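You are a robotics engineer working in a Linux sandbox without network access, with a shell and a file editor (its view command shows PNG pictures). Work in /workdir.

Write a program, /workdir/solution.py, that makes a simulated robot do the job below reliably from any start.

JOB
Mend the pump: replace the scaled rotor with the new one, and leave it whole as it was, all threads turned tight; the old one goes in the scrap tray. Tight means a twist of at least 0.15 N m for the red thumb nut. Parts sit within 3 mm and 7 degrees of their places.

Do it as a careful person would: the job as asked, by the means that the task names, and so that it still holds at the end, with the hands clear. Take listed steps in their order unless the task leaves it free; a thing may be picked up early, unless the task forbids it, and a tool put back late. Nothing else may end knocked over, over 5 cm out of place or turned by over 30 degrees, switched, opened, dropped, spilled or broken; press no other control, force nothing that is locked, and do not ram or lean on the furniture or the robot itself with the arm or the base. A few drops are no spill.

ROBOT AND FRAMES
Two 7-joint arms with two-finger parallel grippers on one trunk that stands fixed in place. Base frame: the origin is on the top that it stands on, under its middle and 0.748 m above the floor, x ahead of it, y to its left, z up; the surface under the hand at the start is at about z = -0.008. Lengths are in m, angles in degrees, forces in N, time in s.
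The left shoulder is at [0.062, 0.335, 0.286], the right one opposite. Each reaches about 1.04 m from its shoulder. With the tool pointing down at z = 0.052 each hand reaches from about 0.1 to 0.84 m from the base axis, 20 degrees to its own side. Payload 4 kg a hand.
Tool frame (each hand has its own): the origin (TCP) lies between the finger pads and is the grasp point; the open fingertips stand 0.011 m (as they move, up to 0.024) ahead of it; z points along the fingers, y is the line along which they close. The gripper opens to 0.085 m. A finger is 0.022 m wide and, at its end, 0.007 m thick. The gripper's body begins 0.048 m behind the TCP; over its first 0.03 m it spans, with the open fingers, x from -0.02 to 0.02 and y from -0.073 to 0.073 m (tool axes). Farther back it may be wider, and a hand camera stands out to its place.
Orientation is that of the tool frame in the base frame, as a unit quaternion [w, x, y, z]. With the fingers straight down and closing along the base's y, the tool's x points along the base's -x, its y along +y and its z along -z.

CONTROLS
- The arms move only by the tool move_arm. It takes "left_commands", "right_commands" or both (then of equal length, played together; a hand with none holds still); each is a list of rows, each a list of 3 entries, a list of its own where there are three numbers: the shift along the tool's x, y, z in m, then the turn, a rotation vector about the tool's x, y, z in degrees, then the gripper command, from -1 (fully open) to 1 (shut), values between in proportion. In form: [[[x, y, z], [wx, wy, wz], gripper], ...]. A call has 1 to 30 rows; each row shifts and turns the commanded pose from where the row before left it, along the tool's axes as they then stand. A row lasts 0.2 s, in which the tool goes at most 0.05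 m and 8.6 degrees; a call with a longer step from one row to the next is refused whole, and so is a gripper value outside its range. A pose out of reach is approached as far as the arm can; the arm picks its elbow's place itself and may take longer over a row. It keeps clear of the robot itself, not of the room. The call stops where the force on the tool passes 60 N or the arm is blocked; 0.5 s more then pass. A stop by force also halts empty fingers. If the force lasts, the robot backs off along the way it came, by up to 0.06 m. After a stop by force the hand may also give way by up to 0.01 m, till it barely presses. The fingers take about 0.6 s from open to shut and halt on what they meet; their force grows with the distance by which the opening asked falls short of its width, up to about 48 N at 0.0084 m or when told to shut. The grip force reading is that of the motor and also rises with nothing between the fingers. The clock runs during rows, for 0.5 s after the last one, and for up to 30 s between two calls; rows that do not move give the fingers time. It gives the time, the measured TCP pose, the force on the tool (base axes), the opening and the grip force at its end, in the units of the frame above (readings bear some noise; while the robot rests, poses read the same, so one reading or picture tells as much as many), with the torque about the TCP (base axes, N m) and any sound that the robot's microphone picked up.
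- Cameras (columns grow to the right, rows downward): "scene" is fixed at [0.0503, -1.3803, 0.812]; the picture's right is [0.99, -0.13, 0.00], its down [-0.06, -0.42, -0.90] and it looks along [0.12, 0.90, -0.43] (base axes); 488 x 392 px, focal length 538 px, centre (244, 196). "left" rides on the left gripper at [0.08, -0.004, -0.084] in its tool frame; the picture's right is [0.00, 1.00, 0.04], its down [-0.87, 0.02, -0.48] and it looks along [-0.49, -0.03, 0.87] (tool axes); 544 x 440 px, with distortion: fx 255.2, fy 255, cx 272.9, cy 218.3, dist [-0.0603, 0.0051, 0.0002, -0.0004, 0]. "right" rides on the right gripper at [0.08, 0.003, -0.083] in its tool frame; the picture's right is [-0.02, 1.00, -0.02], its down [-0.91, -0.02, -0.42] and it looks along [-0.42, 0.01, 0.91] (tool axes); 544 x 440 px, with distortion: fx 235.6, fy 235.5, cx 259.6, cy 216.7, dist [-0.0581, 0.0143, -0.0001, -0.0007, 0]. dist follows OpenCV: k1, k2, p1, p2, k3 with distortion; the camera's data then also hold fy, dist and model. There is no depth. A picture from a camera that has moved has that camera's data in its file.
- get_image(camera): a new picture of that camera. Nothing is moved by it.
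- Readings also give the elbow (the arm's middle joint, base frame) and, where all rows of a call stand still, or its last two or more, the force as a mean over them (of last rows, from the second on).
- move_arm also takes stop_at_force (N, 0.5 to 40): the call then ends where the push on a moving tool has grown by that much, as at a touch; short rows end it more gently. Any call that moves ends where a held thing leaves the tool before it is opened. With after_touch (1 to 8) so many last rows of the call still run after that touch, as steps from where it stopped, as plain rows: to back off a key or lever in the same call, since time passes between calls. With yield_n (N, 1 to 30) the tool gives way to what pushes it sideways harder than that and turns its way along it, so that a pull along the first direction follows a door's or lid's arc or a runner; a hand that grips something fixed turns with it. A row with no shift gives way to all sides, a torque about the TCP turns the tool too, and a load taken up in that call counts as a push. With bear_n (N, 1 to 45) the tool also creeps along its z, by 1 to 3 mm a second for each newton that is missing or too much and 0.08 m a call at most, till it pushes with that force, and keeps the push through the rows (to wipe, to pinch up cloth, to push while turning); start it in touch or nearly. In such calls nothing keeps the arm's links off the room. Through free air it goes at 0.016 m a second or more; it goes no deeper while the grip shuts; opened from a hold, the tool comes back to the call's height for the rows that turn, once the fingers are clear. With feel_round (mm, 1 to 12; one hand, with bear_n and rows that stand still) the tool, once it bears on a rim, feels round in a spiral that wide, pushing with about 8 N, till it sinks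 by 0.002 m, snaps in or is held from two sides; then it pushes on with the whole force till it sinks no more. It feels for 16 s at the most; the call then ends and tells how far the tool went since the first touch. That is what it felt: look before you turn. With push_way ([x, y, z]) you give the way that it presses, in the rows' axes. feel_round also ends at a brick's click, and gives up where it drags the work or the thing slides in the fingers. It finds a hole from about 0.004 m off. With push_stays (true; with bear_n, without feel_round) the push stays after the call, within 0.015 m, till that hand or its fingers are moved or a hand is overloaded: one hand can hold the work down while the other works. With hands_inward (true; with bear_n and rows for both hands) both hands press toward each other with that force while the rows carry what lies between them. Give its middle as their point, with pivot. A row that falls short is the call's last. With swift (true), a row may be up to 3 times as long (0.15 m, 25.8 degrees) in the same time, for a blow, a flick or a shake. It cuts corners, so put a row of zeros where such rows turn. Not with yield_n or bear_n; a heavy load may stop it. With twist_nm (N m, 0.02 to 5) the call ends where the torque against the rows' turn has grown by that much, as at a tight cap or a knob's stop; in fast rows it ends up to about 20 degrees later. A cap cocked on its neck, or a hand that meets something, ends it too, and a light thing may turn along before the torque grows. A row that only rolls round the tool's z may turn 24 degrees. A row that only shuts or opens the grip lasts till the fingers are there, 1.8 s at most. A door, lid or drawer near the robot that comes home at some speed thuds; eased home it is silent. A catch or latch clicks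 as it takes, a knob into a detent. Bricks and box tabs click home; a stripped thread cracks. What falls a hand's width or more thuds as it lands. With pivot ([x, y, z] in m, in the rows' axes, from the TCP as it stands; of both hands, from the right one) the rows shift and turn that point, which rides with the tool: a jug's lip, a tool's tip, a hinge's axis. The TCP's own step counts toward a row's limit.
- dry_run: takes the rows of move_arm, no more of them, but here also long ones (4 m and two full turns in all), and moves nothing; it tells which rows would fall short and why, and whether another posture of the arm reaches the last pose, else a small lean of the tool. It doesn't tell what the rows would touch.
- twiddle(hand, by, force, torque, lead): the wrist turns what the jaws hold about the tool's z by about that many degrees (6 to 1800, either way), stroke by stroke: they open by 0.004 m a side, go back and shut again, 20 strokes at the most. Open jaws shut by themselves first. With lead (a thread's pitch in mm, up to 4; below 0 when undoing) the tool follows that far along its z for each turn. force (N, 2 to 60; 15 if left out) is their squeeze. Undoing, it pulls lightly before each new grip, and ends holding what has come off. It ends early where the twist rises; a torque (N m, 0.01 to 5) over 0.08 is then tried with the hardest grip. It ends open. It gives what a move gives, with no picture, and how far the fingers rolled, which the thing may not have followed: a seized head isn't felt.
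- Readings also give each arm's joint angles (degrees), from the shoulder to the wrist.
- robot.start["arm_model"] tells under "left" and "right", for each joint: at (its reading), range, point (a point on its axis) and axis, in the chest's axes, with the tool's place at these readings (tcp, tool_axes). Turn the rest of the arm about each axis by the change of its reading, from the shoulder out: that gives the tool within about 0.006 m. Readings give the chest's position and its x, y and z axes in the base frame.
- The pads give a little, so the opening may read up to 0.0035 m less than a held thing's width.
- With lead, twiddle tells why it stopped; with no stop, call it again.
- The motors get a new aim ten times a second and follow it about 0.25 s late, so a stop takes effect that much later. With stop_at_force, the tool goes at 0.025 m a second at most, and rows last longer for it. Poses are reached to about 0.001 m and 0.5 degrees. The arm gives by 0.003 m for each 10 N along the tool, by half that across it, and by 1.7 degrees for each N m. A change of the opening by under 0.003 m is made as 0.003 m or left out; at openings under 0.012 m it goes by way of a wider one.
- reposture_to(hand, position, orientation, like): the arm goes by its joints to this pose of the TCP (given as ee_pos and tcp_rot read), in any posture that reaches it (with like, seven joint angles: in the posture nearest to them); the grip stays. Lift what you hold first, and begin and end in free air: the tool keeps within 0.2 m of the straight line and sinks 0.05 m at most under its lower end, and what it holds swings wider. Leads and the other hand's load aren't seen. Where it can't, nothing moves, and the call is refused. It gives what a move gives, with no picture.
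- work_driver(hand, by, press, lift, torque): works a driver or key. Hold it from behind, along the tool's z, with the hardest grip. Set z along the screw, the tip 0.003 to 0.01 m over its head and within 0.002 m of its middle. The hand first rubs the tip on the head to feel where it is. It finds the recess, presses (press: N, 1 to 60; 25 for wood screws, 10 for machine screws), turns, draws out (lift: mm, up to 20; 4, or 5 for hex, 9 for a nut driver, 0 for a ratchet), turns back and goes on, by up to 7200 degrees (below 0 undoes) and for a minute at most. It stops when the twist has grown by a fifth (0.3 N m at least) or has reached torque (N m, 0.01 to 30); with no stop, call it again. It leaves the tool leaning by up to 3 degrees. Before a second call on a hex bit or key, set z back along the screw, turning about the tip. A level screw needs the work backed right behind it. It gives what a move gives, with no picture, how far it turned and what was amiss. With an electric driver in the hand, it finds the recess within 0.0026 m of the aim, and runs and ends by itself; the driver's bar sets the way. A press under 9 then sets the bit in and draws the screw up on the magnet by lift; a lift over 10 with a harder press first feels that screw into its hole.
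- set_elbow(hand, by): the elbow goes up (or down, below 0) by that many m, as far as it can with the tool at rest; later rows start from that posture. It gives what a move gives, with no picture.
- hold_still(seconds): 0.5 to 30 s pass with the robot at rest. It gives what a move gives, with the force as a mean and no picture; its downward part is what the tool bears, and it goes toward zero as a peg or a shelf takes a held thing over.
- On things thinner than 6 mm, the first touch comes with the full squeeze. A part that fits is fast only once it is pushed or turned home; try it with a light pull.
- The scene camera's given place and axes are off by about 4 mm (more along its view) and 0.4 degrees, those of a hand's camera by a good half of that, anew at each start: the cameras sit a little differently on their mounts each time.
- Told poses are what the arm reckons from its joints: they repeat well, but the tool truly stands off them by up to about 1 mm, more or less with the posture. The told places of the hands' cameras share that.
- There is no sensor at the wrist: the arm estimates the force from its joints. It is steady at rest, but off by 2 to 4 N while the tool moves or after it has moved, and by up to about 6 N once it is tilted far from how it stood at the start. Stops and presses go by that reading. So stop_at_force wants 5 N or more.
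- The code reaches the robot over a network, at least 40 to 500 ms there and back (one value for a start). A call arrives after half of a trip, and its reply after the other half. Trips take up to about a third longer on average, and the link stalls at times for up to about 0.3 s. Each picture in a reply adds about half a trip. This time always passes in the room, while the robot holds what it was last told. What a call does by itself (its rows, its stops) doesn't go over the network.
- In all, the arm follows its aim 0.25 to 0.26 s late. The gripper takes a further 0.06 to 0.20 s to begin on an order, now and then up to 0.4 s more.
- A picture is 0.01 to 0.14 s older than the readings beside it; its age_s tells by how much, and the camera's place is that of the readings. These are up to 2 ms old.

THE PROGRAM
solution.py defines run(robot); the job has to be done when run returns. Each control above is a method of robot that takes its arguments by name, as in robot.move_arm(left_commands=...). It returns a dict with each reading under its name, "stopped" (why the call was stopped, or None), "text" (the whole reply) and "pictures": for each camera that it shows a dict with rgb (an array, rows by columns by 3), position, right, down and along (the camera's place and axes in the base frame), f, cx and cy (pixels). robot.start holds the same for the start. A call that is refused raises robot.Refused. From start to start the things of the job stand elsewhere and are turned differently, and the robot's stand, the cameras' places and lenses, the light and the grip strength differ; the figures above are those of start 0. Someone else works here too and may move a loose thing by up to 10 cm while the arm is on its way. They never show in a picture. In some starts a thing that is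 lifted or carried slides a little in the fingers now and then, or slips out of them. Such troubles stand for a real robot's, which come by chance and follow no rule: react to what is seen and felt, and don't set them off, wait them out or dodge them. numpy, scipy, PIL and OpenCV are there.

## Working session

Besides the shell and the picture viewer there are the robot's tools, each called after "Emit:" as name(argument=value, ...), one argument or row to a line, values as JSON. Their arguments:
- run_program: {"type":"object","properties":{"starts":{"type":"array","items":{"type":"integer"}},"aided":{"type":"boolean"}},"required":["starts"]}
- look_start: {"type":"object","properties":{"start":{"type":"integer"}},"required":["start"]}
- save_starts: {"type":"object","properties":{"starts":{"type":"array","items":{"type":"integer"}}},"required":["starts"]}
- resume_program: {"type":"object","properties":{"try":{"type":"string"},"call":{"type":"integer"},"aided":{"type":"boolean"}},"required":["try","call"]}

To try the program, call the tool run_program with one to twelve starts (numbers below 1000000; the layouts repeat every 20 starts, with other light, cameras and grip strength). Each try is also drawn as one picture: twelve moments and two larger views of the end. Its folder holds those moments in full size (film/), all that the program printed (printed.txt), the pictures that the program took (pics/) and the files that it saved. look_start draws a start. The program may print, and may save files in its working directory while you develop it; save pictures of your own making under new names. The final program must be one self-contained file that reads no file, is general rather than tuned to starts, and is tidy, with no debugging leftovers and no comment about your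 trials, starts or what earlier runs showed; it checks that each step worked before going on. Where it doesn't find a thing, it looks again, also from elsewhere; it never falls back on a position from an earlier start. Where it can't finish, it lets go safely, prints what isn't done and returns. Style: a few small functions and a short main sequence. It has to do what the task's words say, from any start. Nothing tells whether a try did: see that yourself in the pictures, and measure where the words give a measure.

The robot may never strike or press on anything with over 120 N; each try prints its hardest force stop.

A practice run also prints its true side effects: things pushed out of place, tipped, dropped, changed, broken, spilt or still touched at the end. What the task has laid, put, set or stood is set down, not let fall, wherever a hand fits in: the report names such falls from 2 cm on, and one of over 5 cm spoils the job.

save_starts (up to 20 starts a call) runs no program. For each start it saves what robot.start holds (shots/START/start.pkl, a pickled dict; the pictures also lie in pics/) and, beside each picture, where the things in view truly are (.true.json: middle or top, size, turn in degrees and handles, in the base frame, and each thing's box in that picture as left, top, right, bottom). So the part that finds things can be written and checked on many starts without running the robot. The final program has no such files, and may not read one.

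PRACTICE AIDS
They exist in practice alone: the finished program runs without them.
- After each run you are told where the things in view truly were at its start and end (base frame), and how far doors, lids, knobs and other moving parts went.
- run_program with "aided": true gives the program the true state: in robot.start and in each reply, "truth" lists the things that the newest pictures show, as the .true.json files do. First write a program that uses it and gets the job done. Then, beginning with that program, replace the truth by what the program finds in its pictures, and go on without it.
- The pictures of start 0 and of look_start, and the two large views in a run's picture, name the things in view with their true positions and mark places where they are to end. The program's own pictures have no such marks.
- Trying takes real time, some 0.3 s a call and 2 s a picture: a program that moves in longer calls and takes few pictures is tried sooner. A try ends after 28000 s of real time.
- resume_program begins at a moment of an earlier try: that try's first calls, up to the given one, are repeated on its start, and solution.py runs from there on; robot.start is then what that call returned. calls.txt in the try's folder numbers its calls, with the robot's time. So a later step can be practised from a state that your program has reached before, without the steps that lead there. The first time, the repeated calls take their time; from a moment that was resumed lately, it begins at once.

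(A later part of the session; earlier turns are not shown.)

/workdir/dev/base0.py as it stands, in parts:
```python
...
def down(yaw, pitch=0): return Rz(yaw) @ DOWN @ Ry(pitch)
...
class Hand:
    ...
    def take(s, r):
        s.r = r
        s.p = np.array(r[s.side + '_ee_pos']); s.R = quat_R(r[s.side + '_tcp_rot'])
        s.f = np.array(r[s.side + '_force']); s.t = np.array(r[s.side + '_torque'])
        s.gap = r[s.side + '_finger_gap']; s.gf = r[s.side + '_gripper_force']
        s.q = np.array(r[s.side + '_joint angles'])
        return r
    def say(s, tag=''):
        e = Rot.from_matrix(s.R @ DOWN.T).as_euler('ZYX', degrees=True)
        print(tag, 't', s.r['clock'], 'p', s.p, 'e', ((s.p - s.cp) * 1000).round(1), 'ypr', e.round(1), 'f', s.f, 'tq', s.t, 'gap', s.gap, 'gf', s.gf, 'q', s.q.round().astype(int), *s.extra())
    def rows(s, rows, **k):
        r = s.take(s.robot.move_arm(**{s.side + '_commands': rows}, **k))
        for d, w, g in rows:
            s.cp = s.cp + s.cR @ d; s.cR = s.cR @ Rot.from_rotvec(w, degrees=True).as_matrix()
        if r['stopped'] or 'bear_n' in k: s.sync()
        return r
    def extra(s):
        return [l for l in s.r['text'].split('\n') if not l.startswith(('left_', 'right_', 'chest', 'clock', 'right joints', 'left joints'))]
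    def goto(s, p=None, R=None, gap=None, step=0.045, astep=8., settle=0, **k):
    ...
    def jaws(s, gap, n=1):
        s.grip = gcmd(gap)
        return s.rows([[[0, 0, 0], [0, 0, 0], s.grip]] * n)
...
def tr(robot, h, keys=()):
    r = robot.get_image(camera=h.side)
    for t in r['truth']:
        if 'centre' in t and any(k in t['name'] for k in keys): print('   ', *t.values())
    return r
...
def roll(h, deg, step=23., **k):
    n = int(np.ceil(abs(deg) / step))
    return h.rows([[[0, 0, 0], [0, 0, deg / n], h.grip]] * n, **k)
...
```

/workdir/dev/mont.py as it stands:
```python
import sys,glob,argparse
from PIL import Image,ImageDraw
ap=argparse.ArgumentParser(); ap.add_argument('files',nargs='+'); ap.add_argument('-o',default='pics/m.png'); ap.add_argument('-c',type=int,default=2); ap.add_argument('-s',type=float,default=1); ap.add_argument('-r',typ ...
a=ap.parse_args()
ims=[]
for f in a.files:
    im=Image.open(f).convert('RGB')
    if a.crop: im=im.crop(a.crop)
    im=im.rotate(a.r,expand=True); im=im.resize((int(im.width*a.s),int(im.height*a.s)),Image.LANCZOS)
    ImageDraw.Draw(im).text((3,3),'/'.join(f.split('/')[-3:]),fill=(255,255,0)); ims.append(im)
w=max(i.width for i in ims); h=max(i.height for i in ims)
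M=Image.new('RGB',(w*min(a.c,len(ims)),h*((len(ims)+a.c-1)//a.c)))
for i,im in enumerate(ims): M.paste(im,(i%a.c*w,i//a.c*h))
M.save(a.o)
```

View /workdir/pics/a.png

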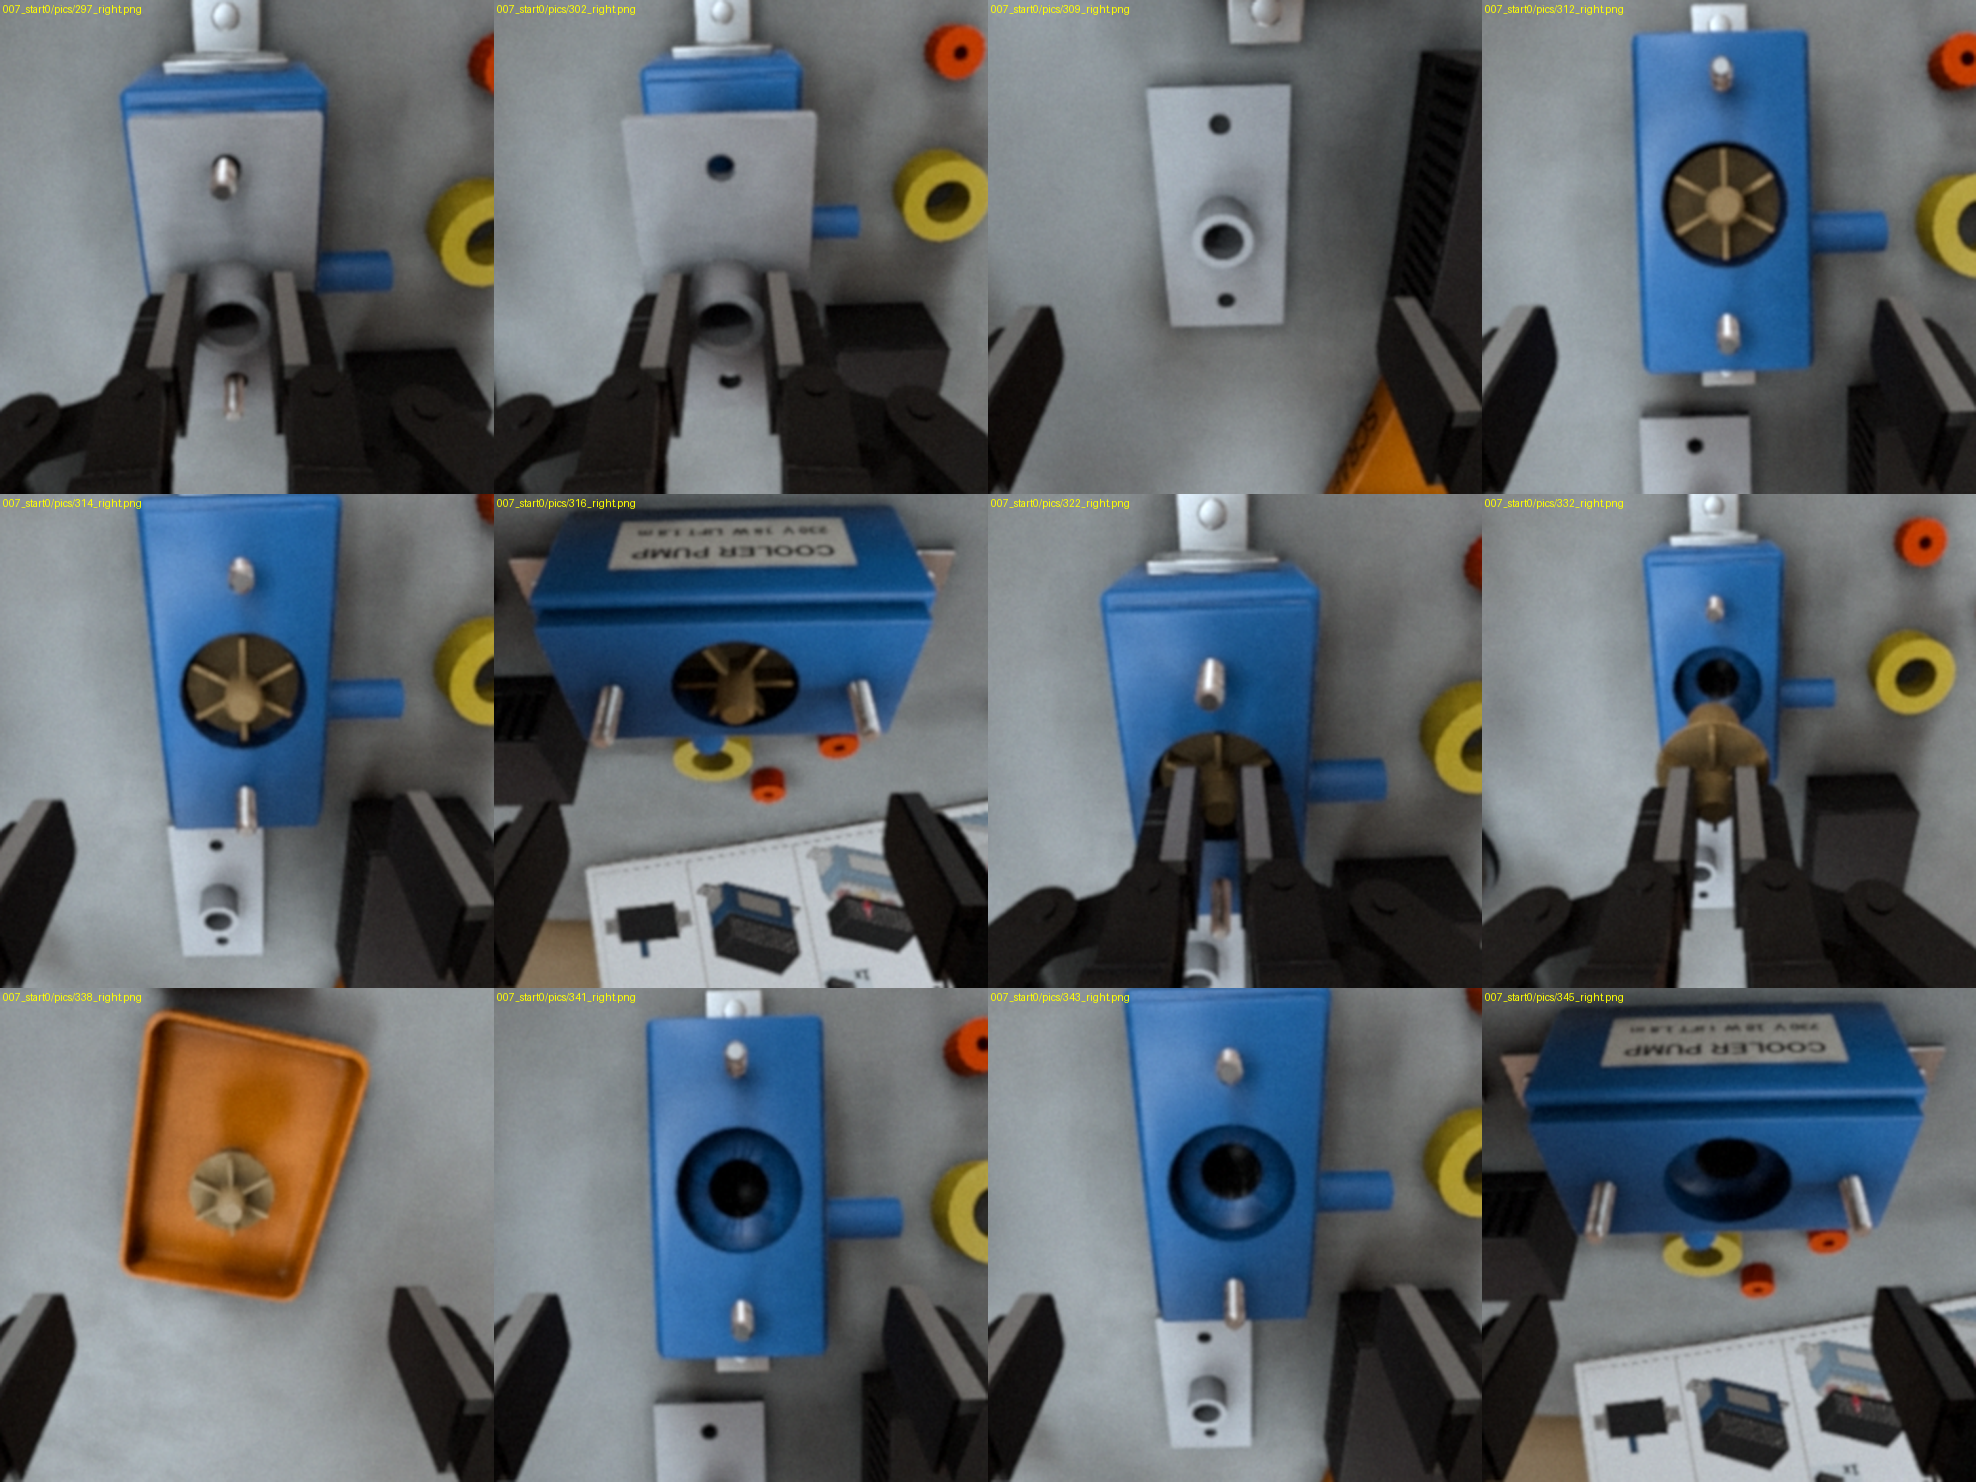

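```bash
cd /workdir && cat > dev/e6.py <<'E'
def S(h, tag):
    e = Rot.from_matrix(h.R @ h.cR.T).as_rotvec(degrees=True)
    print(tag, h.r['clock'], ((h.p - h.cp) * 1000).round(1), e.round(1), h.q.round().astype(int), h.t[2], *h.extra())
def run(robot):
    h = Hand(robot, 'right')
    c = np.array([0.226, 0.177, 0.15])
    R = down(-93)
    h.goto(c, R); S(h, 'start')
    for step in (5, 8.5, 12, 15):
        roll(h, 90, step); S(h, step)
        for k in range(1):
            roll(h, -90, step);roll(h, -90, step); S(h, step)
            roll(h, 90, step);roll(h, 90, step); S(h, step)
        roll(h, -90, step); S(h, step)
    def rp(yaw, like):
        R = down(yaw); q = Rot.from_matrix(R).as_quat()
        h.take(robot.reposture_to(hand='right', position=c.tolist(), orientation=[q[3], *q[:3]], like=list(like)))
        h.cp, h.cR = c.copy(), R
        S(h, 'rp')
    rp(-93, [72, 40, 0, 84, 0, 57, 15])
    for yaw in (-3, -183, 27, -213, -93):
        rp(yaw, [72, 40, 0, 84, 0, 57, 15 + yaw + 93])
    h.rows([[[0, 0, 0], [0, 0, 0], -1]] * 2); S(h, 'still')
    for d in ([0.0003, 0, 0], [0, 0.0003, 0], [0, 0, 0.0003]):
        for sg in (1, -1):
            out = []
            for k in range(6):
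                h.goto(h.cp + sg * np.array(d)); out.append(((h.p - c) * 1000).round(1).tolist())
            print(sg, d, out)
    out = []
    for k in range(6):
        h.rows([[[0, 0, 0], [0, 0, 0], -1]] * 3); out.append(((h.p - c) * 1000).round(1).tolist())
    print(out)
    for k in range(3):
        h.goto(c + [0.05, -0.1, 0]); h.goto(c); out = [((h.p - c) * 1000).round(1).tolist()]
        for k in range(3):
            h.rows([[[0, 0, 0], [0, 0, 0], -1]] * 3); out.append(((h.p - c) * 1000).round(1).tolist())
        print(out)
E
cat dev/base0.py dev/e6.py > solution.py
```

```text
(no output)
```

Emit:
run_program(
  starts=[0],
  aided=true,
)

```text
start 0: the program ran to its end; ended at 185 s after 89 calls; force stops 0; side effects: none; picture: runs/008_start0/film.png
truly, at the start (base frame, m): new rotor middle [0.306, 0.306, 0.018], turned -29.0 degrees; pump strainer middle [0.224, 0.139, 0.064], turned -93.0 degrees; scrap tray top [0.301, -0.157, -0.004], turned -106.0 degrees; pump leaflet middle [0.56, 0.195, 0.117], turned -73.0 degrees; rotor stand middle [0.233, 0.368, 0.003], turned -37.0 degrees; scrap tray middle [0.301, -0.157, 0.004], turned -106.0 degrees
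truly, at the end (base frame, m): new rotor middle [0.306, 0.306, 0.018], turned -29.0 degrees; pump strainer middle [0.224, 0.139, 0.064], turned -93.0 degrees; scrap tray top [0.301, -0.157, -0.004], turned -106.0 degrees; rotor stand middle [0.233, 0.368, 0.003], turned -37.0 degrees; pump leaflet middle [0.56, 0.195, 0.117], turned -73.0 degrees; scrap tray middle [0.301, -0.157, 0.004], turned -106.0 degrees
  66 -51] 0.07
8.5 37.8 [-0.2 -0.4 -0. ] [-0.1  0.   0. ] [ 69  38  -5  81   4  60 103] -0.05
8.5 43.7 [ 0.1 -0.5 -0.5] [0.1 0.1 0.1] [ 95  43  42  83 -30  66 -51] -0.01
8.5 46.6 [ 0.3 -0.7 -0.1] [-0.2  0.   0.1] [ 83  39  20  82 -14  62  26] -0.01
12 49.0 [-0.2 -0.5 -0.3] [-0.3  0.1 -0.2] [ 95  43  41  82 -30  66 -52] -0.01
12 53.7 [ 0.1 -0.2 -0.2] [-0.3 -0.1  0. ] [ 70  39  -4  81   3  60 103] 0.05
12 58.4 [-0.3 -0.3 -0.2] [-0.2  0.1 -0.2] [ 95  43  42  82 -30  66 -52] -0.03
12 60.7 [-0.2 -0.2 -0. ] [-0.2  0.   0.2] [ 83  39  20  82 -14  62  26] 0.01
15 62.8 [-0.4 -0.7 -0.2] [ 0.1 -0.1 -0.1] [103  49  59  83 -43  72 -42] 0.03
15 66.8 [-0.  -1.1 -0.1] [-0.1  0.   0.3] [ 48  47 -46  80  34  67  80] 0.08
15 70.8 [-0.8 -0.1 -0.6] [ 0.1 -0.  -0.3] [ 98  44  47  83 -34  67 -49] 0.09
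15 72.9 [-0.1 -0.3 -0.3] [-0.2  0.   0.1] [ 59  40 -22  81  16  62   3] 0.04
rp 74.7 [0.  0.1 0. ] [-0.1  0.1  0.1] [71 38 -1 81  1 60 15] -0.07
rp 80.1 [-0.6  0.1 -0.4] [ 0.2 -0.1  0.1] [ 70  38  -3  82   2  60 104] 0.08
rp 90.0 [ 0.1 -0.3 -0.2] [0.1 0.1 0.1] [ 72  38   1  82  -1  60 -74] -0.05
rp 101.3 [ 0.2  0.5 -0.2] [ 0.2 -0.1 -0.2] [ 69  38  -4  82   3  60 133] -0.06
rp 114.2 [ 0.   0.4 -0.1] [ 0.1 -0.   0.2] [  72   38    0   82    0   60 -104] 0.0
rp 121.1 [0.  0.2 0.1] [ 0.   0.  -0.2] [71 38 -1 82  1 60 14] 0.07
still 122.2 [0.  0.2 0.1] [ 0.   0.  -0.3] [71 38 -1 82  1 60 14] 0.08
1 [0.0003, 0, 0] [[0.0, 0.2, 0.1], [0.9, 0.0, 0.2], [0.8, -0.1, 0.1], [0.8, -0.1, 0.1], [2.0, -0.2, 0.2], [1.9, -0.2, 0.0]]
-1 [0.0003, 0, 0] [[1.9, -0.2, 0.1], [0.7, -0.2, -0.2], [0.8, -0.2, 0.0], [0.8, -0.2, -0.1], [0.8, -0.2, -0.1], [-0.2, 0.1, 0.0]]
1 [0, 0.0003, 0] [[-0.1, 0.1, 0.0], [-0.1, 0.1, 0.0], [0.0, 1.0, -0.1], [0.0, 0.9, -0.1], [0.0, 0.9, -0.1], [0.2, 2.0, 0.1]]
-1 [0, 0.0003, 0] [[0.2, 1.9, 0.1], [0.1, 1.0, -0.1], [0.1, 1.0, -0.1], [0.1, 1.0, -0.1], [0.0, 0.0, -0.3], [0.0, 0.1, -0.1]]
1 [0, 0, 0.0003] [[0.0, 0.1, -0.2], [0.0, 0.1, 0.9], [0.0, 0.0, 0.8], [0.0, 0.0, 0.8], [0.0, 0.0, 0.8], [-0.1, 0.0, 1.9]]
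-1 [0, 0, 0.0003] [[-0.1, -0.1, 1.8], [-0.1, -0.1, 0.8], [-0.1, 0.0, 0.9], [-0.1, 0.0, 0.9], [-0.1, 0.0, 0.9], [-0.2, -0.3, -0.4]]
[[-0.1, -0.2, -0.3], [-0.1, -0.2, -0.3], [-0.1, -0.2, -0.3], [-0.1, -0.2, -0.3], [-0.1, -0.2, -0.3], [-0.1, -0.2, -0.3]]
[[-0.1, 0.4, -0.2], [-0.1, 0.1, 0.0], [-0.1, 0.1, -0.1], [-0.1, 0.1, -0.1]]
[[-0.8, 0.0, -0.7], [-0.4, -0.3, -0.3], [-0.4, -0.3, -0.4], [-0.4, -0.3, -0.4]]
[[-0.7, 0.2, 0.3], [-0.1, -0.3, 0.0], [-0.1, -0.2, 0.1], [-0.1, -0.2, 0.1]]
```

```bash
cd /workdir && cat >> dev/base0.py <<'E'
def S(h, tag):
    e = Rot.from_matrix(h.R @ h.cR.T).as_rotvec(degrees=True)
    print(tag, h.r['clock'], h.p, ((h.p - h.cp) * 1000).round(1), e.round(1), 'f', h.f, 'tz', h.t[2], 'gap', h.gap, *[x[:110] for x in h.extra()])
def rp(h, p, yaw):
    az = np.degrees(np.arctan2(p[1] + 0.33, p[0] - 0.06))
    R = down(yaw); q = Rot.from_matrix(R).as_quat()
    h.take(h.robot.reposture_to(hand='right', position=list(map(float, p)), orientation=[q[3], *q[:3]], like=[az, 40, 0, 90, 0, 50, (yaw - az + 360) % 360 - 180]))
    h.cp, h.cR = np.array(p, float), R
E
cat > dev/e7.py <<'E'
def run(robot):
    h = Hand(robot, 'right')
    c = np.array([0.2243, 0.139, 0])
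    R = down(-93)
    rp(h, c + 0.14 * Z, -93); h.say()
    d = np.array([0.306, 0.306, 0])
    h.goto(d + 0.14 * Z, R, gap=0.03); h.goto(d + 0.09 * Z, R, settle=2); tr(robot, h, ['new']); h.goto(d + 0.058 * Z, R, settle=2); h.jaws(0); S(h, 'grip')
    h.goto(d + 0.14 * Z, R); h.goto(c + 0.14 * Z, R, settle=2); tr(robot, h, ['new'])
    h.goto(c + 0.07 * Z, R, stop_at_force=6, step=0.003); S(h, 'in'); tr(robot, h, ['new'])
    h.jaws(0.025); h.goto(c + 0.125 * Z, R, gap=0.04); tr(robot, h, ['new'])
    d = np.array([0.200, -0.0095, 0])
    rp(h, d + 0.125 * Z, -93); h.goto(d + 0.026 * Z, R, settle=2); h.jaws(0); S(h, 'grip')
    h.goto(d + 0.125 * Z, R); h.goto(c + 0.125 * Z, R); h.goto(c + 0.112 * Z, R, settle=2); tr(robot, h, ['cover'])
    for dx in (0, 1, 1.5, 2, 3, -1, -1.5, -2, -3):
        o = c + [dx / 1000, 0, 0]
        rp(h, o + 0.118 * Z, -93); h.goto(o + 0.111 * Z, R, settle=2)
        h.goto(o + 0.08 * Z, R, stop_at_force=6, step=0.003); S(h, f'cover {dx}')
        h.goto(h.cp * [1, 1, 0] + 0.115 * Z)
    rp(h, c + 0.118 * Z, -93); h.goto(c + 0.08 * Z, R, stop_at_force=6, step=0.003); S(h, f'cover')
    h.jaws(0.04); h.goto(c + 0.125 * Z, R, gap=0.04); tr(robot, h, ['cover'])
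    d = np.array([0.33, 0.19, 0]); n = np.array([0.2262, 0.177, 0])
    rp(h, d + 0.125 * Z, -93); h.goto(d + 0.019 * Z, R, settle=2); h.jaws(0); S(h, 'grip')
    h.goto(d + 0.115 * Z, R); h.goto(n + 0.115 * Z, R); h.goto(n + 0.105 * Z, R, settle=2); tr(robot, h, ['nut'])
    for dx in (0, 0.5, 1, 1.5, 2, 3, -0.5, -1, -1.5, -2, -3):
        o = n + [dx / 1000, 0, 0]
        rp(h, o + 0.110 * Z, -93); h.goto(o + 0.103 * Z, R, settle=2)
        h.goto(o + 0.08 * Z, R, stop_at_force=6, step=0.003); S(h, f'nut {dx}')
        h.goto(h.cp * [1, 1, 0] + 0.106 * Z, stop_at_force=12); S(h, '    up')
E
cat dev/base0.py dev/e7.py > solution.py
```

```text
(no output)
```

Emit:
resume_program(
  try="007_start0",
  call=296,
  aided=true,
)

```text
start 0: the program ran to its end; ended at 598 s after 113 calls; force stops 0; side effects: pump nut0 is still touched; picture: runs/009_start0/film.png
truly, at the start (base frame, m): new rotor middle [0.306, 0.306, 0.018], turned -29.0 degrees; pump strainer middle [0.224, 0.139, 0.064], turned -93.0 degrees; scrap tray top [0.301, -0.157, -0.004], turned -106.0 degrees; pump leaflet middle [0.56, 0.195, 0.117], turned -73.0 degrees; rotor stand middle [0.233, 0.368, 0.003], turned -37.0 degrees; scrap tray middle [0.301, -0.157, 0.004], turned -106.0 degrees
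truly, at the end (base frame, m): pump cover middle [0.225, 0.14, 0.063], turned -93.0 degrees; filter ring middle [0.33, 0.12, 0.001], turned -93.0 degrees; red thumb nut middle [0.224, 0.177, 0.088], turned 19.0 degrees; red thumb nut middle [0.38, 0.15, -0.001], turned 109.0 degrees; pump strainer middle [0.3, -0.01, 0.012], turned -93.0 degrees; scaled rotor middle [0.3, -0.158, 0.022], turned -93.0 degrees; scrap tray top [0.301, -0.157, -0.004], turned -106.0 degrees; rotor stand middle [0.233, 0.368, 0.003], turned -37.0 degrees; pump leaflet middle [0.56, 0.195, 0.117], turned -73.0 degrees; scrap tray middle [0.301, -0.157, 0.004], turned -106.0 degrees
p 0.0221 stopped in row 4 (right hand): the force on the tool changed by as much as was asked; the commanded pose now l
    up 564.1 [0.2282 0.1769 0.106 ] [-0.2  0.4  0. ] [0. 0. 0.] f [-3.  -0.6 -0.3] tz -0.08 gap 0.0221
nut 3 568.0 [0.2293 0.1771 0.0977] [0. 0. 0.] [0. 0. 0.] f [-2.1 -0.8 -0.1] tz 0.02 gap 0.0221 stopped in row 4 (right hand): the force on the tool changed by as much as was asked; the commanded pose now l
    up 569.0 [0.2293 0.1772 0.1063] [0.  0.1 0.3] [0. 0. 0.] f [-3.2  0.3 -2.8] tz -0.05 gap 0.0221
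nut -0.5 573.6 [0.2253 0.1765 0.091 ] [0. 0. 0.] [0. 0. 0.] f [-3.1 -0.2  1.2] tz -0.07 gap 0.0221 stopped in row 7 (right hand): the force on the tool changed by as much as was asked; the commanded pose now l
    up 574.9 [0.2253 0.1767 0.0917] [0. 0. 0.] [0. 0. 0.] f [-3.2 -0.1  1.6] tz 0.07 gap 0.0216 stopped in row 1 (right hand): the force on the tool changed by as much as was asked; the commanded pose now l
nut -1 579.4 [0.2253 0.1767 0.0898] [0. 0. 0.] [0. 0. 0.] f [-2.1  0.6  1.2] tz -0.05 gap 0.0209 stopped in row 7 (right hand): the force on the tool changed by as much as was asked; the commanded pose now l
    up 580.7 [0.2253 0.1767 0.0898] [0. 0. 0.] [0. 0. 0.] f [-1.2  1.  -1.1] tz 0.05 gap 0.0209 stopped in row 1 (right hand): the force on the tool changed by as much as was asked; the commanded pose now l
nut -1.5 585.3 [0.2254 0.1768 0.0897] [0. 0. 0.] [0. 0. 0.] f [-1.1  0.8  1.3] tz -0.04 gap 0.0209 stopped in row 7 (right hand): the force on the tool changed by as much as was asked; the commanded pose now l
    up 586.6 [0.2253 0.1768 0.0897] [0. 0. 0.] [0. 0. 0.] f [-2.5  1.1  0.8] tz 0.1 gap 0.0209 stopped in row 1 (right hand): the force on the tool changed by as much as was asked; the commanded pose now l
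nut -2 591.3 [0.2255 0.1764 0.0899] [0. 0. 0.] [0. 0. 0.] f [-1.9 -0.4  1.5] tz 0.13 gap 0.0209 stopped in row 7 (right hand): the force on the tool changed by as much as was asked; the commanded pose now l
    up 592.6 [0.2233 0.179  0.0962] [0. 0. 0.] [0. 0. 0.] f [-4.6  1.1 10. ] tz -0.03 gap 0.0209 stopped in row 1 (right hand): the force on the tool changed by as much as was asked; the commanded pose now l
nut -3 596.7 [0.2234 0.1772 0.0959] [0. 0. 0.] [0. 0. 0.] f [-0.1  0.1 -1.6] tz 0.08 gap 0.0209 stopped in row 5 (right hand): the force on the tool changed by as much as was asked; the commanded pose now l
    up 597.8 [0.2232 0.1769 0.1063] [-0.2 -0.3  0.3] [0. 0. 0.] f [-0.3 -1.  -2.9] tz 0.0 gap 0.0209
```

```bash
cd /workdir && sed 's/(right hand).*//' runs/009_start0/printed.txt | head -32; ls runs/009_start0/pics/*right.png | tail -n 7 | xargs python3 dev/mont.py -c 4 -s 1.9 --crop 130 130 390 390 -o pics/a.png; grep -n get_image runs/009_start0/calls.txt | tail -3
```

```text
 t 441.1 p [0.2244 0.1392 0.1407] e [0.1 0.2 0.7] ypr [-93.3  -0.1  -0.1] f [-1.5  1.4 -1.5] tq [-0.22 -0.21  0.01] gap 0.0852 gf 0.0 q [68 35 -4 90  2 55 14]
    new rotor [0.306, 0.306, 0.018] [0.036, 0.036, 0.052] -29.0 0 [-0.008, 0.044]
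grip 447.5 [0.3066 0.3065 0.0583] [0.6 0.5 0.3] [ 0.2 -0.  -0.1] f [-1.7  1.7 -0.1] tz -0.06 gap 0.0113
    new rotor [0.225, 0.138, 0.1] [0.036, 0.036, 0.052] -29.0 1 [0.073, 0.126]
in 456.8 [0.2243 0.1392 0.0758] [0. 0. 0.] [0. 0. 0.] f [-3.8  1.7  2.5] tz 0.08 gap 0.0113 stopped in row 24 
    new rotor [0.224, 0.138, 0.036] [0.036, 0.036, 0.052] -29.0 1 [0.009, 0.062]
    new rotor [0.224, 0.139, 0.035] [0.036, 0.036, 0.052] -29.0 0 [0.009, 0.062]
grip 465.2 [ 0.2003 -0.0096  0.0265] [ 0.3 -0.1  0.5] [ 0.2 -0.1 -0.1] f [-1.8 -0.1 -0.5] tz 0.0 gap 0.0216
    pump cover [0.225, 0.14, 0.089] [0.103, 0.049, 0.023] -93.0 0 [0.078, 0.1]
cover 0 476.8 [0.2245 0.1392 0.086 ] [0. 0. 0.] [0. 0. 0.] f [-1.6 -0.5  1.7] tz 0.02 gap 0.0216 stopped in row 11 
cover 1 482.8 [0.2245 0.1389 0.0858] [0. 0. 0.] [0. 0. 0.] f [-4.3  0.3  3. ] tz 0.01 gap 0.0216 stopped in row 11 
cover 1.5 487.9 [0.2253 0.1387 0.1051] [0. 0. 0.] [0. 0. 0.] f [-4.1  0.2  0.6] tz 0.0 gap 0.0216 stopped in row 4 
cover 2 492.8 [0.2264 0.1387 0.1054] [0. 0. 0.] [0. 0. 0.] f [-1.4  0.6  0.8] tz -0.03 gap 0.0216 stopped in row 5 
cover 3 497.7 [0.2277 0.139  0.1053] [0. 0. 0.] [0. 0. 0.] f [-1.   1.6  0.7] tz 0.02 gap 0.0216 stopped in row 5 
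cover -1 503.9 [0.2236 0.1394 0.0859] [0. 0. 0.] [0. 0. 0.] f [-3.7 -0.4  0.8] tz -0.04 gap 0.0216 stopped in row 11 
cover -1.5 510.1 [0.2231 0.1391 0.0856] [0. 0. 0.] [0. 0. 0.] f [-3.8 -1.8 -0.1] tz -0.01 gap 0.0216 stopped in row 11 
cover -2 516.5 [0.2228 0.1395 0.0859] [0. 0. 0.] [0. 0. 0.] f [-3.5 -1.2  1.6] tz 0.08 gap 0.0216 stopped in row 11 
cover -3 521.5 [0.2212 0.1384 0.1052] [0. 0. 0.] [0. 0. 0.] f [-2.4  0.9 -0.1] tz 0.08 gap 0.0216 stopped in row 5 
cover 526.8 [0.2242 0.1393 0.086 ] [0. 0. 0.] [0. 0. 0.] f [-1.6  0.8  1.3] tz 0.0 gap 0.0216 stopped in row 13 
    pump cover [0.225, 0.14, 0.063] [0.103, 0.049, 0.023] -93.0 0 [0.051, 0.074]
grip 534.3 [0.3296 0.1896 0.0188] [-0.4 -0.4 -0.2] [-0.  -0.2 -0.1] f [-1.4 -0.4  0.4] tz 0.02 gap 0.0223
    red thumb nut [0.227, 0.177, 0.085] [0.023, 0.023, 0.014] 6.0 0 [0.078, 0.092]
    red thumb nut [0.38, 0.15, -0.001] [0.023, 0.023, 0.014] 109.0 0 [-0.008, 0.006]
nut 0 543.2 [0.2257 0.1767 0.0968] [0. 0. 0.] [0. 0. 0.] f [-2.2  0.2 -0.2] tz 0.04 gap 0.0223 stopped in row 4 
    up 544.3 [0.2259 0.1768 0.1066] [0.2 0.1 0.6] [0. 0. 0.] f [-2.5 -0.2  0.3] tz 0.0 gap 0.0223
nut 0.5 548.1 [0.2271 0.177  0.0978] [0. 0. 0.] [0. 0. 0.] f [-2.4 -0.6  2.4] tz 0.06 gap 0.0223 stopped in row 4 
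    up 549.1 [0.2271 0.177  0.1057] [ 0.   0.  -0.3] [0. 0. 0.] f [-2.6  0.8  0. ] tz 0.1 gap 0.0223
nut 1 553.1 [0.2269 0.177  0.0976] [0. 0. 0.] [0. 0. 0.] f [-2.5 -0.4  1.6] tz 0.0 gap 0.0223 stopped in row 4 
    up 554.2 [0.2269 0.1769 0.1059] [ 0.  -0.1 -0.1] [0. 0. 0.] f [-2.9 -0.4 -0.8] tz -0.01 gap 0.0223
nut 1.5 558.1 [0.2273 0.177  0.0978] [0. 0. 0.] [0. 0. 0.] f [-2.1 -1.   0.8] tz 0.05 gap 0.0221 stopped in row 4 
    up 559.1 [0.2274 0.1771 0.1057] [ 0.1  0.1 -0.3] [0. 0. 0.] f [-3.4 -0.3 -1.9] tz 0.01 gap 0.0221
nut 2 563.0 [0.2284 0.1765 0.098 ] [0. 0. 0.] [0. 0. 0.] f [-4.5  0.1  0.8] tz 0.05 gap 0.0221 stopped in row 4 
317:317 469.8 s get_image
358:358 529.3 s get_image
365:365 538.5 s get_image
```

View /workdir/pics/a.png

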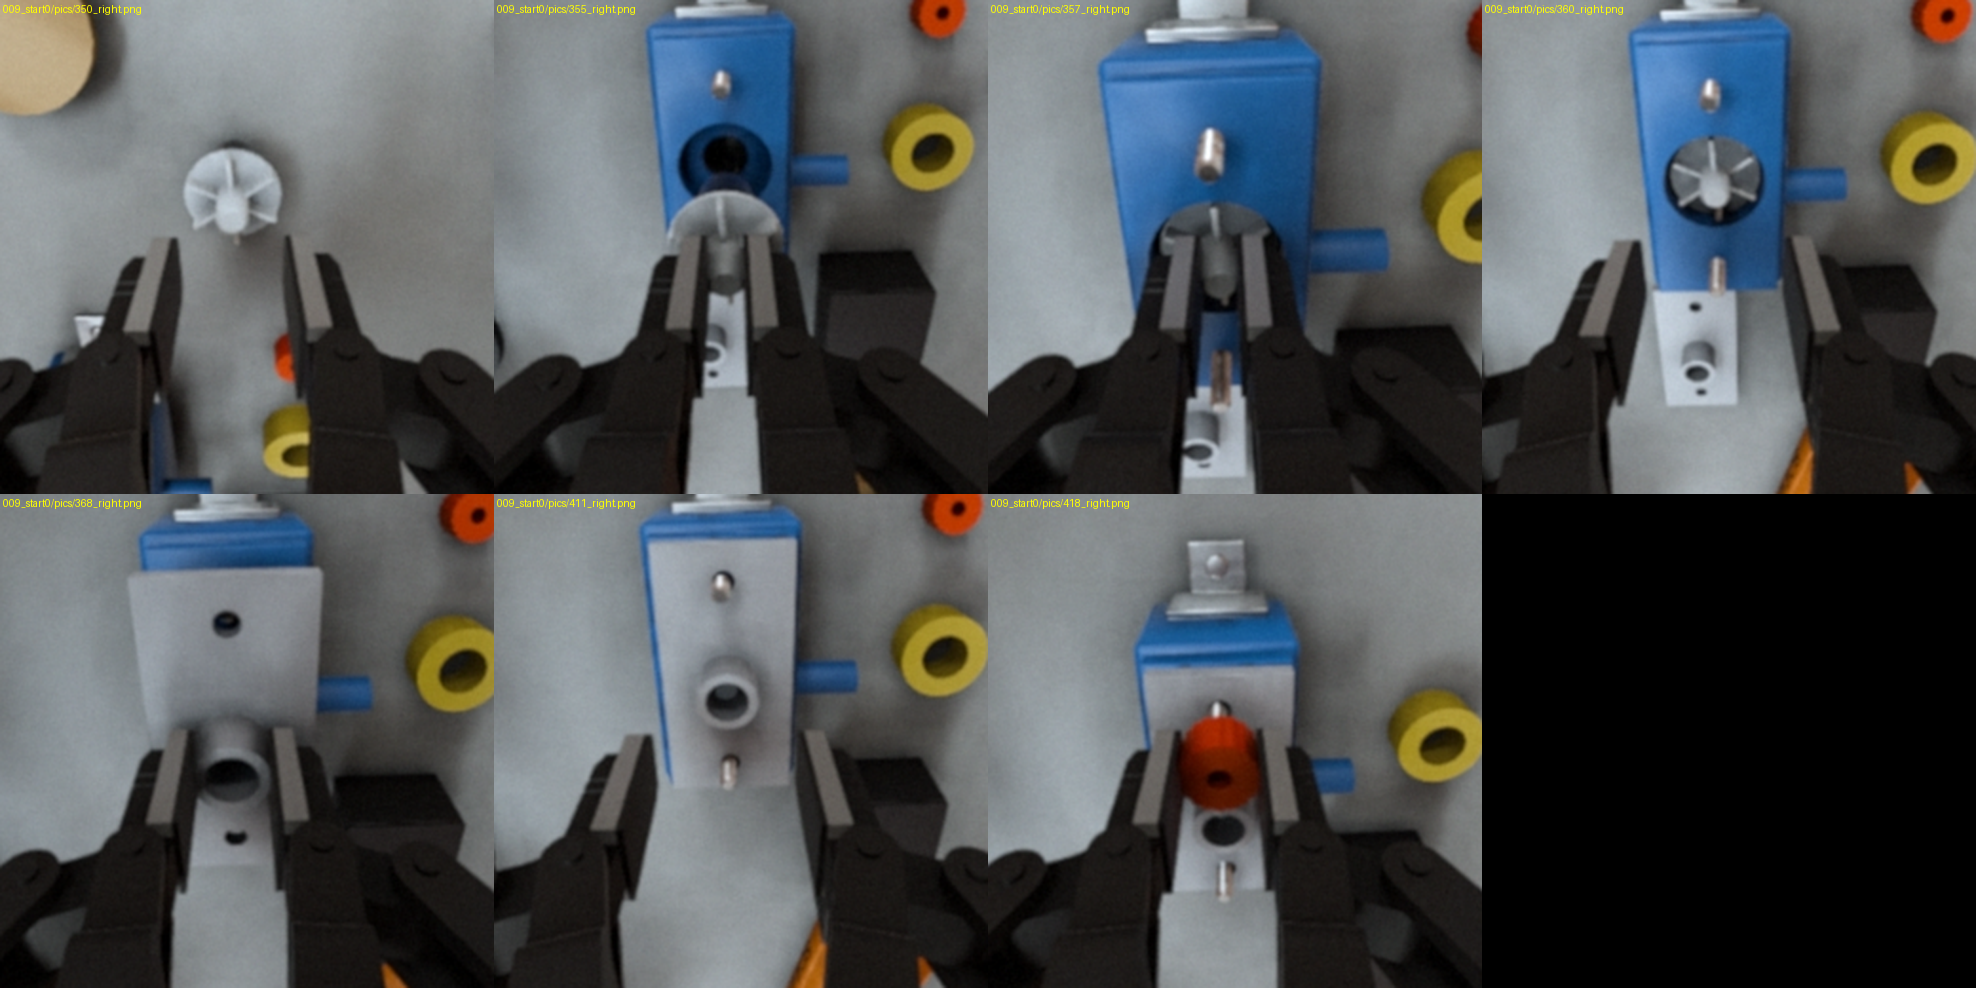

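```bash
cd /workdir && cat > dev/e8.py <<'E'
def run(robot):
    h = Hand(robot, 'right')
    R = down(-93); n = np.array([0.2262, 0.177, 0])
    o = n + [0.001, 0.001, 0]
    rp(h, o + 0.110 * Z, -93); h.goto(o + 0.103 * Z, R, settle=2)
    h.goto(o + 0.08 * Z, R, stop_at_force=6, step=0.003); S(h, f'nut')
    h.rows([[[0, 0, 0], [0, 0, 0], 1]] * 5, bear_n=8, feel_round=3); S(h, 'feel'); print(h.extra()); tr(robot, h, ['nut'])
    h.rows([[[0, 0, 0], [0, 0, 8.2], 1]] * 11, bear_n=8); S(h, 'start'); tr(robot, h, ['nut'])
    z = h.p[2]; n = np.array([0.226, 0.1768, 0])
    for k in range(16):
        h.jaws(0.031)
        if k == 0: h.goto(n + z * Z, down(-183))
        roll(h, -180, 12); h.jaws(0)
        h.rows([[[0, 0, 0.000625], [0, 0, 0], 1]])
        if k < 9:
            roll(h, 180, 12, twist_nm=0.2); S(h, f'turn {k}')
        else:
            for j in range(12):
                h.rows([[[0, 0, 0], [0, 0, 7.5], 1]] * 2 + [[[0, 0, 0], [0, 0, 0], 1]] * 3)
                if abs(h.t[2]) > 0.1 or j == 11 or h.extra(): 
                    S(h, f'turn {k} {j}')
                if abs(h.t[2]) > 0.2 or j == 11:
                    print([(t['yaw'], t['foot_top_z']) for t in robot.get_image(camera='right')['truth'] if 'nut' in t['name']][:1])
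                    if k > 13: return
E
cat dev/base0.py dev/e8.py > solution.py
```

```text
(no output)
```

Emit:
resume_program(
  try="009_start0",
  call=364,
  aided=true,
)

```text
start 0: the program ran to its end; ended at 821 s after 156 calls; force stops 0; side effects: pump cover is still touched; pump nut0 is still touched; picture: runs/010_start0/film.png
truly, at the start (base frame, m): new rotor middle [0.306, 0.306, 0.018], turned -29.0 degrees; pump strainer middle [0.224, 0.139, 0.064], turned -93.0 degrees; scrap tray top [0.301, -0.157, -0.004], turned -106.0 degrees; pump leaflet middle [0.56, 0.195, 0.117], turned -73.0 degrees; rotor stand middle [0.233, 0.368, 0.003], turned -37.0 degrees; scrap tray middle [0.301, -0.157, 0.004], turned -106.0 degrees
truly, at the end (base frame, m): pump cover middle [0.224, 0.138, 0.063], turned -92.0 degrees; filter ring middle [0.33, 0.12, 0.001], turned -93.0 degrees; red thumb nut middle [0.226, 0.177, 0.065], turned -146.0 degrees; red thumb nut middle [0.38, 0.15, -0.001], turned 109.0 degrees; pump strainer middle [0.3, -0.01, 0.012], turned -93.0 degrees; scaled rotor middle [0.3, -0.158, 0.022], turned -93.0 degrees; scrap tray top [0.301, -0.157, -0.004], turned -106.0 degrees; rotor stand middle [0.233, 0.368, 0.003], turned -37.0 degrees; pump leaflet middle [0.56, 0.195, 0.117], turned -73.0 degrees; scrap tray middle [0.301, -0.157, 0.004], turned -106.0 degrees
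58, 0.073])]
turn 11 2 731.9 [0.2256 0.1764 0.0816] [-0.4 -0.4 -1.4] [0.5 0.  0.4] f [-2.8  2.3  4.7] tz 0.14 gap 0.0209
turn 11 11 747.4 [0.2249 0.1767 0.0815] [-1.1 -0.1 -1.5] [0.1 0.1 0.6] f [-4.2  1.6  4.8] tz 0.13 gap 0.0209
[(-70.0, [0.058, 0.072])]
turn 12 1 759.4 [0.2259 0.1763 0.0816] [-0.1 -0.5 -0.8] [0.1 0.1 0.5] f [-3.3 -1.1  7.9] tz 0.15 gap 0.0209
turn 12 2 761.1 [0.2259 0.1761 0.0816] [-0.1 -0.7 -0.8] [0.  0.1 1.2] f [-4.1  0.8  3.5] tz 0.26 gap 0.0209
[(-113.0, [0.058, 0.072])]
turn 12 3 763.2 [0.2261 0.1752 0.0817] [ 0.1 -1.6 -0.7] [0.1 0.1 1.2] f [-3.8 -1.4  4.9] tz 0.26 gap 0.0216
[(-123.0, [0.058, 0.072])]
turn 12 4 765.2 [0.2256 0.1753 0.0817] [-0.4 -1.5 -0.7] [0.2 0.  1.2] f [-4.  -2.5  6.2] tz 0.49 gap 0.0221
[(-132.0, [0.058, 0.072])]
turn 12 5 767.2 [0.2252 0.176  0.0817] [-0.8 -0.8 -0.7] [0.2 0.1 0.7] f [-5.7 -0.7  7.2] tz 0.16 gap 0.0223
turn 12 7 770.7 [0.2256 0.1772 0.0816] [-0.4  0.4 -0.8] [0.1 0.1 1.4] f [-5.   1.7  5.1] tz 0.59 gap 0.0216
[(-138.0, [0.058, 0.072])]
turn 12 8 772.7 [0.226  0.1774 0.0815] [ 0.   0.6 -0.9] [ 0.3 -0.   1.1] f [-4.1  2.1  5. ] tz 0.26 gap 0.0223
[(-140.0, [0.058, 0.072])]
turn 12 10 776.5 [0.2271 0.1771 0.0816] [ 1.1  0.3 -0.8] [0.3 0.  1.2] f [-1.7  1.8  5.4] tz 0.41 gap 0.0211
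[(-142.0, [0.058, 0.072])]
turn 12 11 778.6 [0.2275 0.1766 0.0816] [ 1.5 -0.2 -0.8] [ 0.5 -0.   1.1] f [-0.7  1.9  5.8] tz 0.33 gap 0.0223
[(-143.0, [0.058, 0.072])]
turn 13 1 789.7 [0.2282 0.1751 0.0816] [ 2.2 -1.7 -0.2] [-0.  -0.   1.1] f [-0.9 -2.2  9.9] tz 0.51 gap 0.0211
[(-141.0, [0.058, 0.072])]
turn 13 2 791.7 [0.2276 0.1746 0.0813] [ 1.6 -2.2 -0.5] [-0.  -0.   1.1] f [-4.4 -3.6  8.3] tz 0.37 gap 0.0223
[(-142.0, [0.058, 0.072])]
turn 13 4 795.5 [0.226  0.1743 0.0817] [ 0.  -2.5 -0.1] [-0.1  0.1  1.1] f [-4.5 -3.5  7.7] tz 0.44 gap 0.0211
[(-143.0, [0.058, 0.072])]
turn 13 5 797.6 [0.2255 0.1758 0.0814] [-0.5 -1.  -0.4] [0.2 0.1 1.2] f [-4.4 -2.5  8.4] tz 0.48 gap 0.0223
[(-144.0, [0.058, 0.072])]
turn 13 8 803.1 [0.2268 0.1779 0.0815] [ 0.8  1.1 -0.3] [ 0.6 -0.   1.1] f [-3.8  2.1  6.8] tz 0.36 gap 0.0223
[(-145.0, [0.058, 0.072])]
turn 13 11 808.6 [0.2283 0.1766 0.0816] [ 2.3 -0.2 -0.2] [ 0.5 -0.1  1.1] f [-0.5  0.2  8.4] tz 0.38 gap 0.0221
[(-147.0, [0.058, 0.072])]
turn 14 0 818.2 [0.2278 0.1759 0.0815] [ 1.8 -0.9  0.4] [ 0.3 -0.1  0.5] f [-1.  -0.5  7.5] tz 0.18 gap 0.0223
turn 14 1 820.1 [0.2286 0.1745 0.0815] [ 2.6 -2.3  0.4] [-0.  -0.   0.5] f [-1.2 -2.8  9.9] tz 0.25 gap 0.0209
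[(-146.0, [0.058, 0.072])]
```

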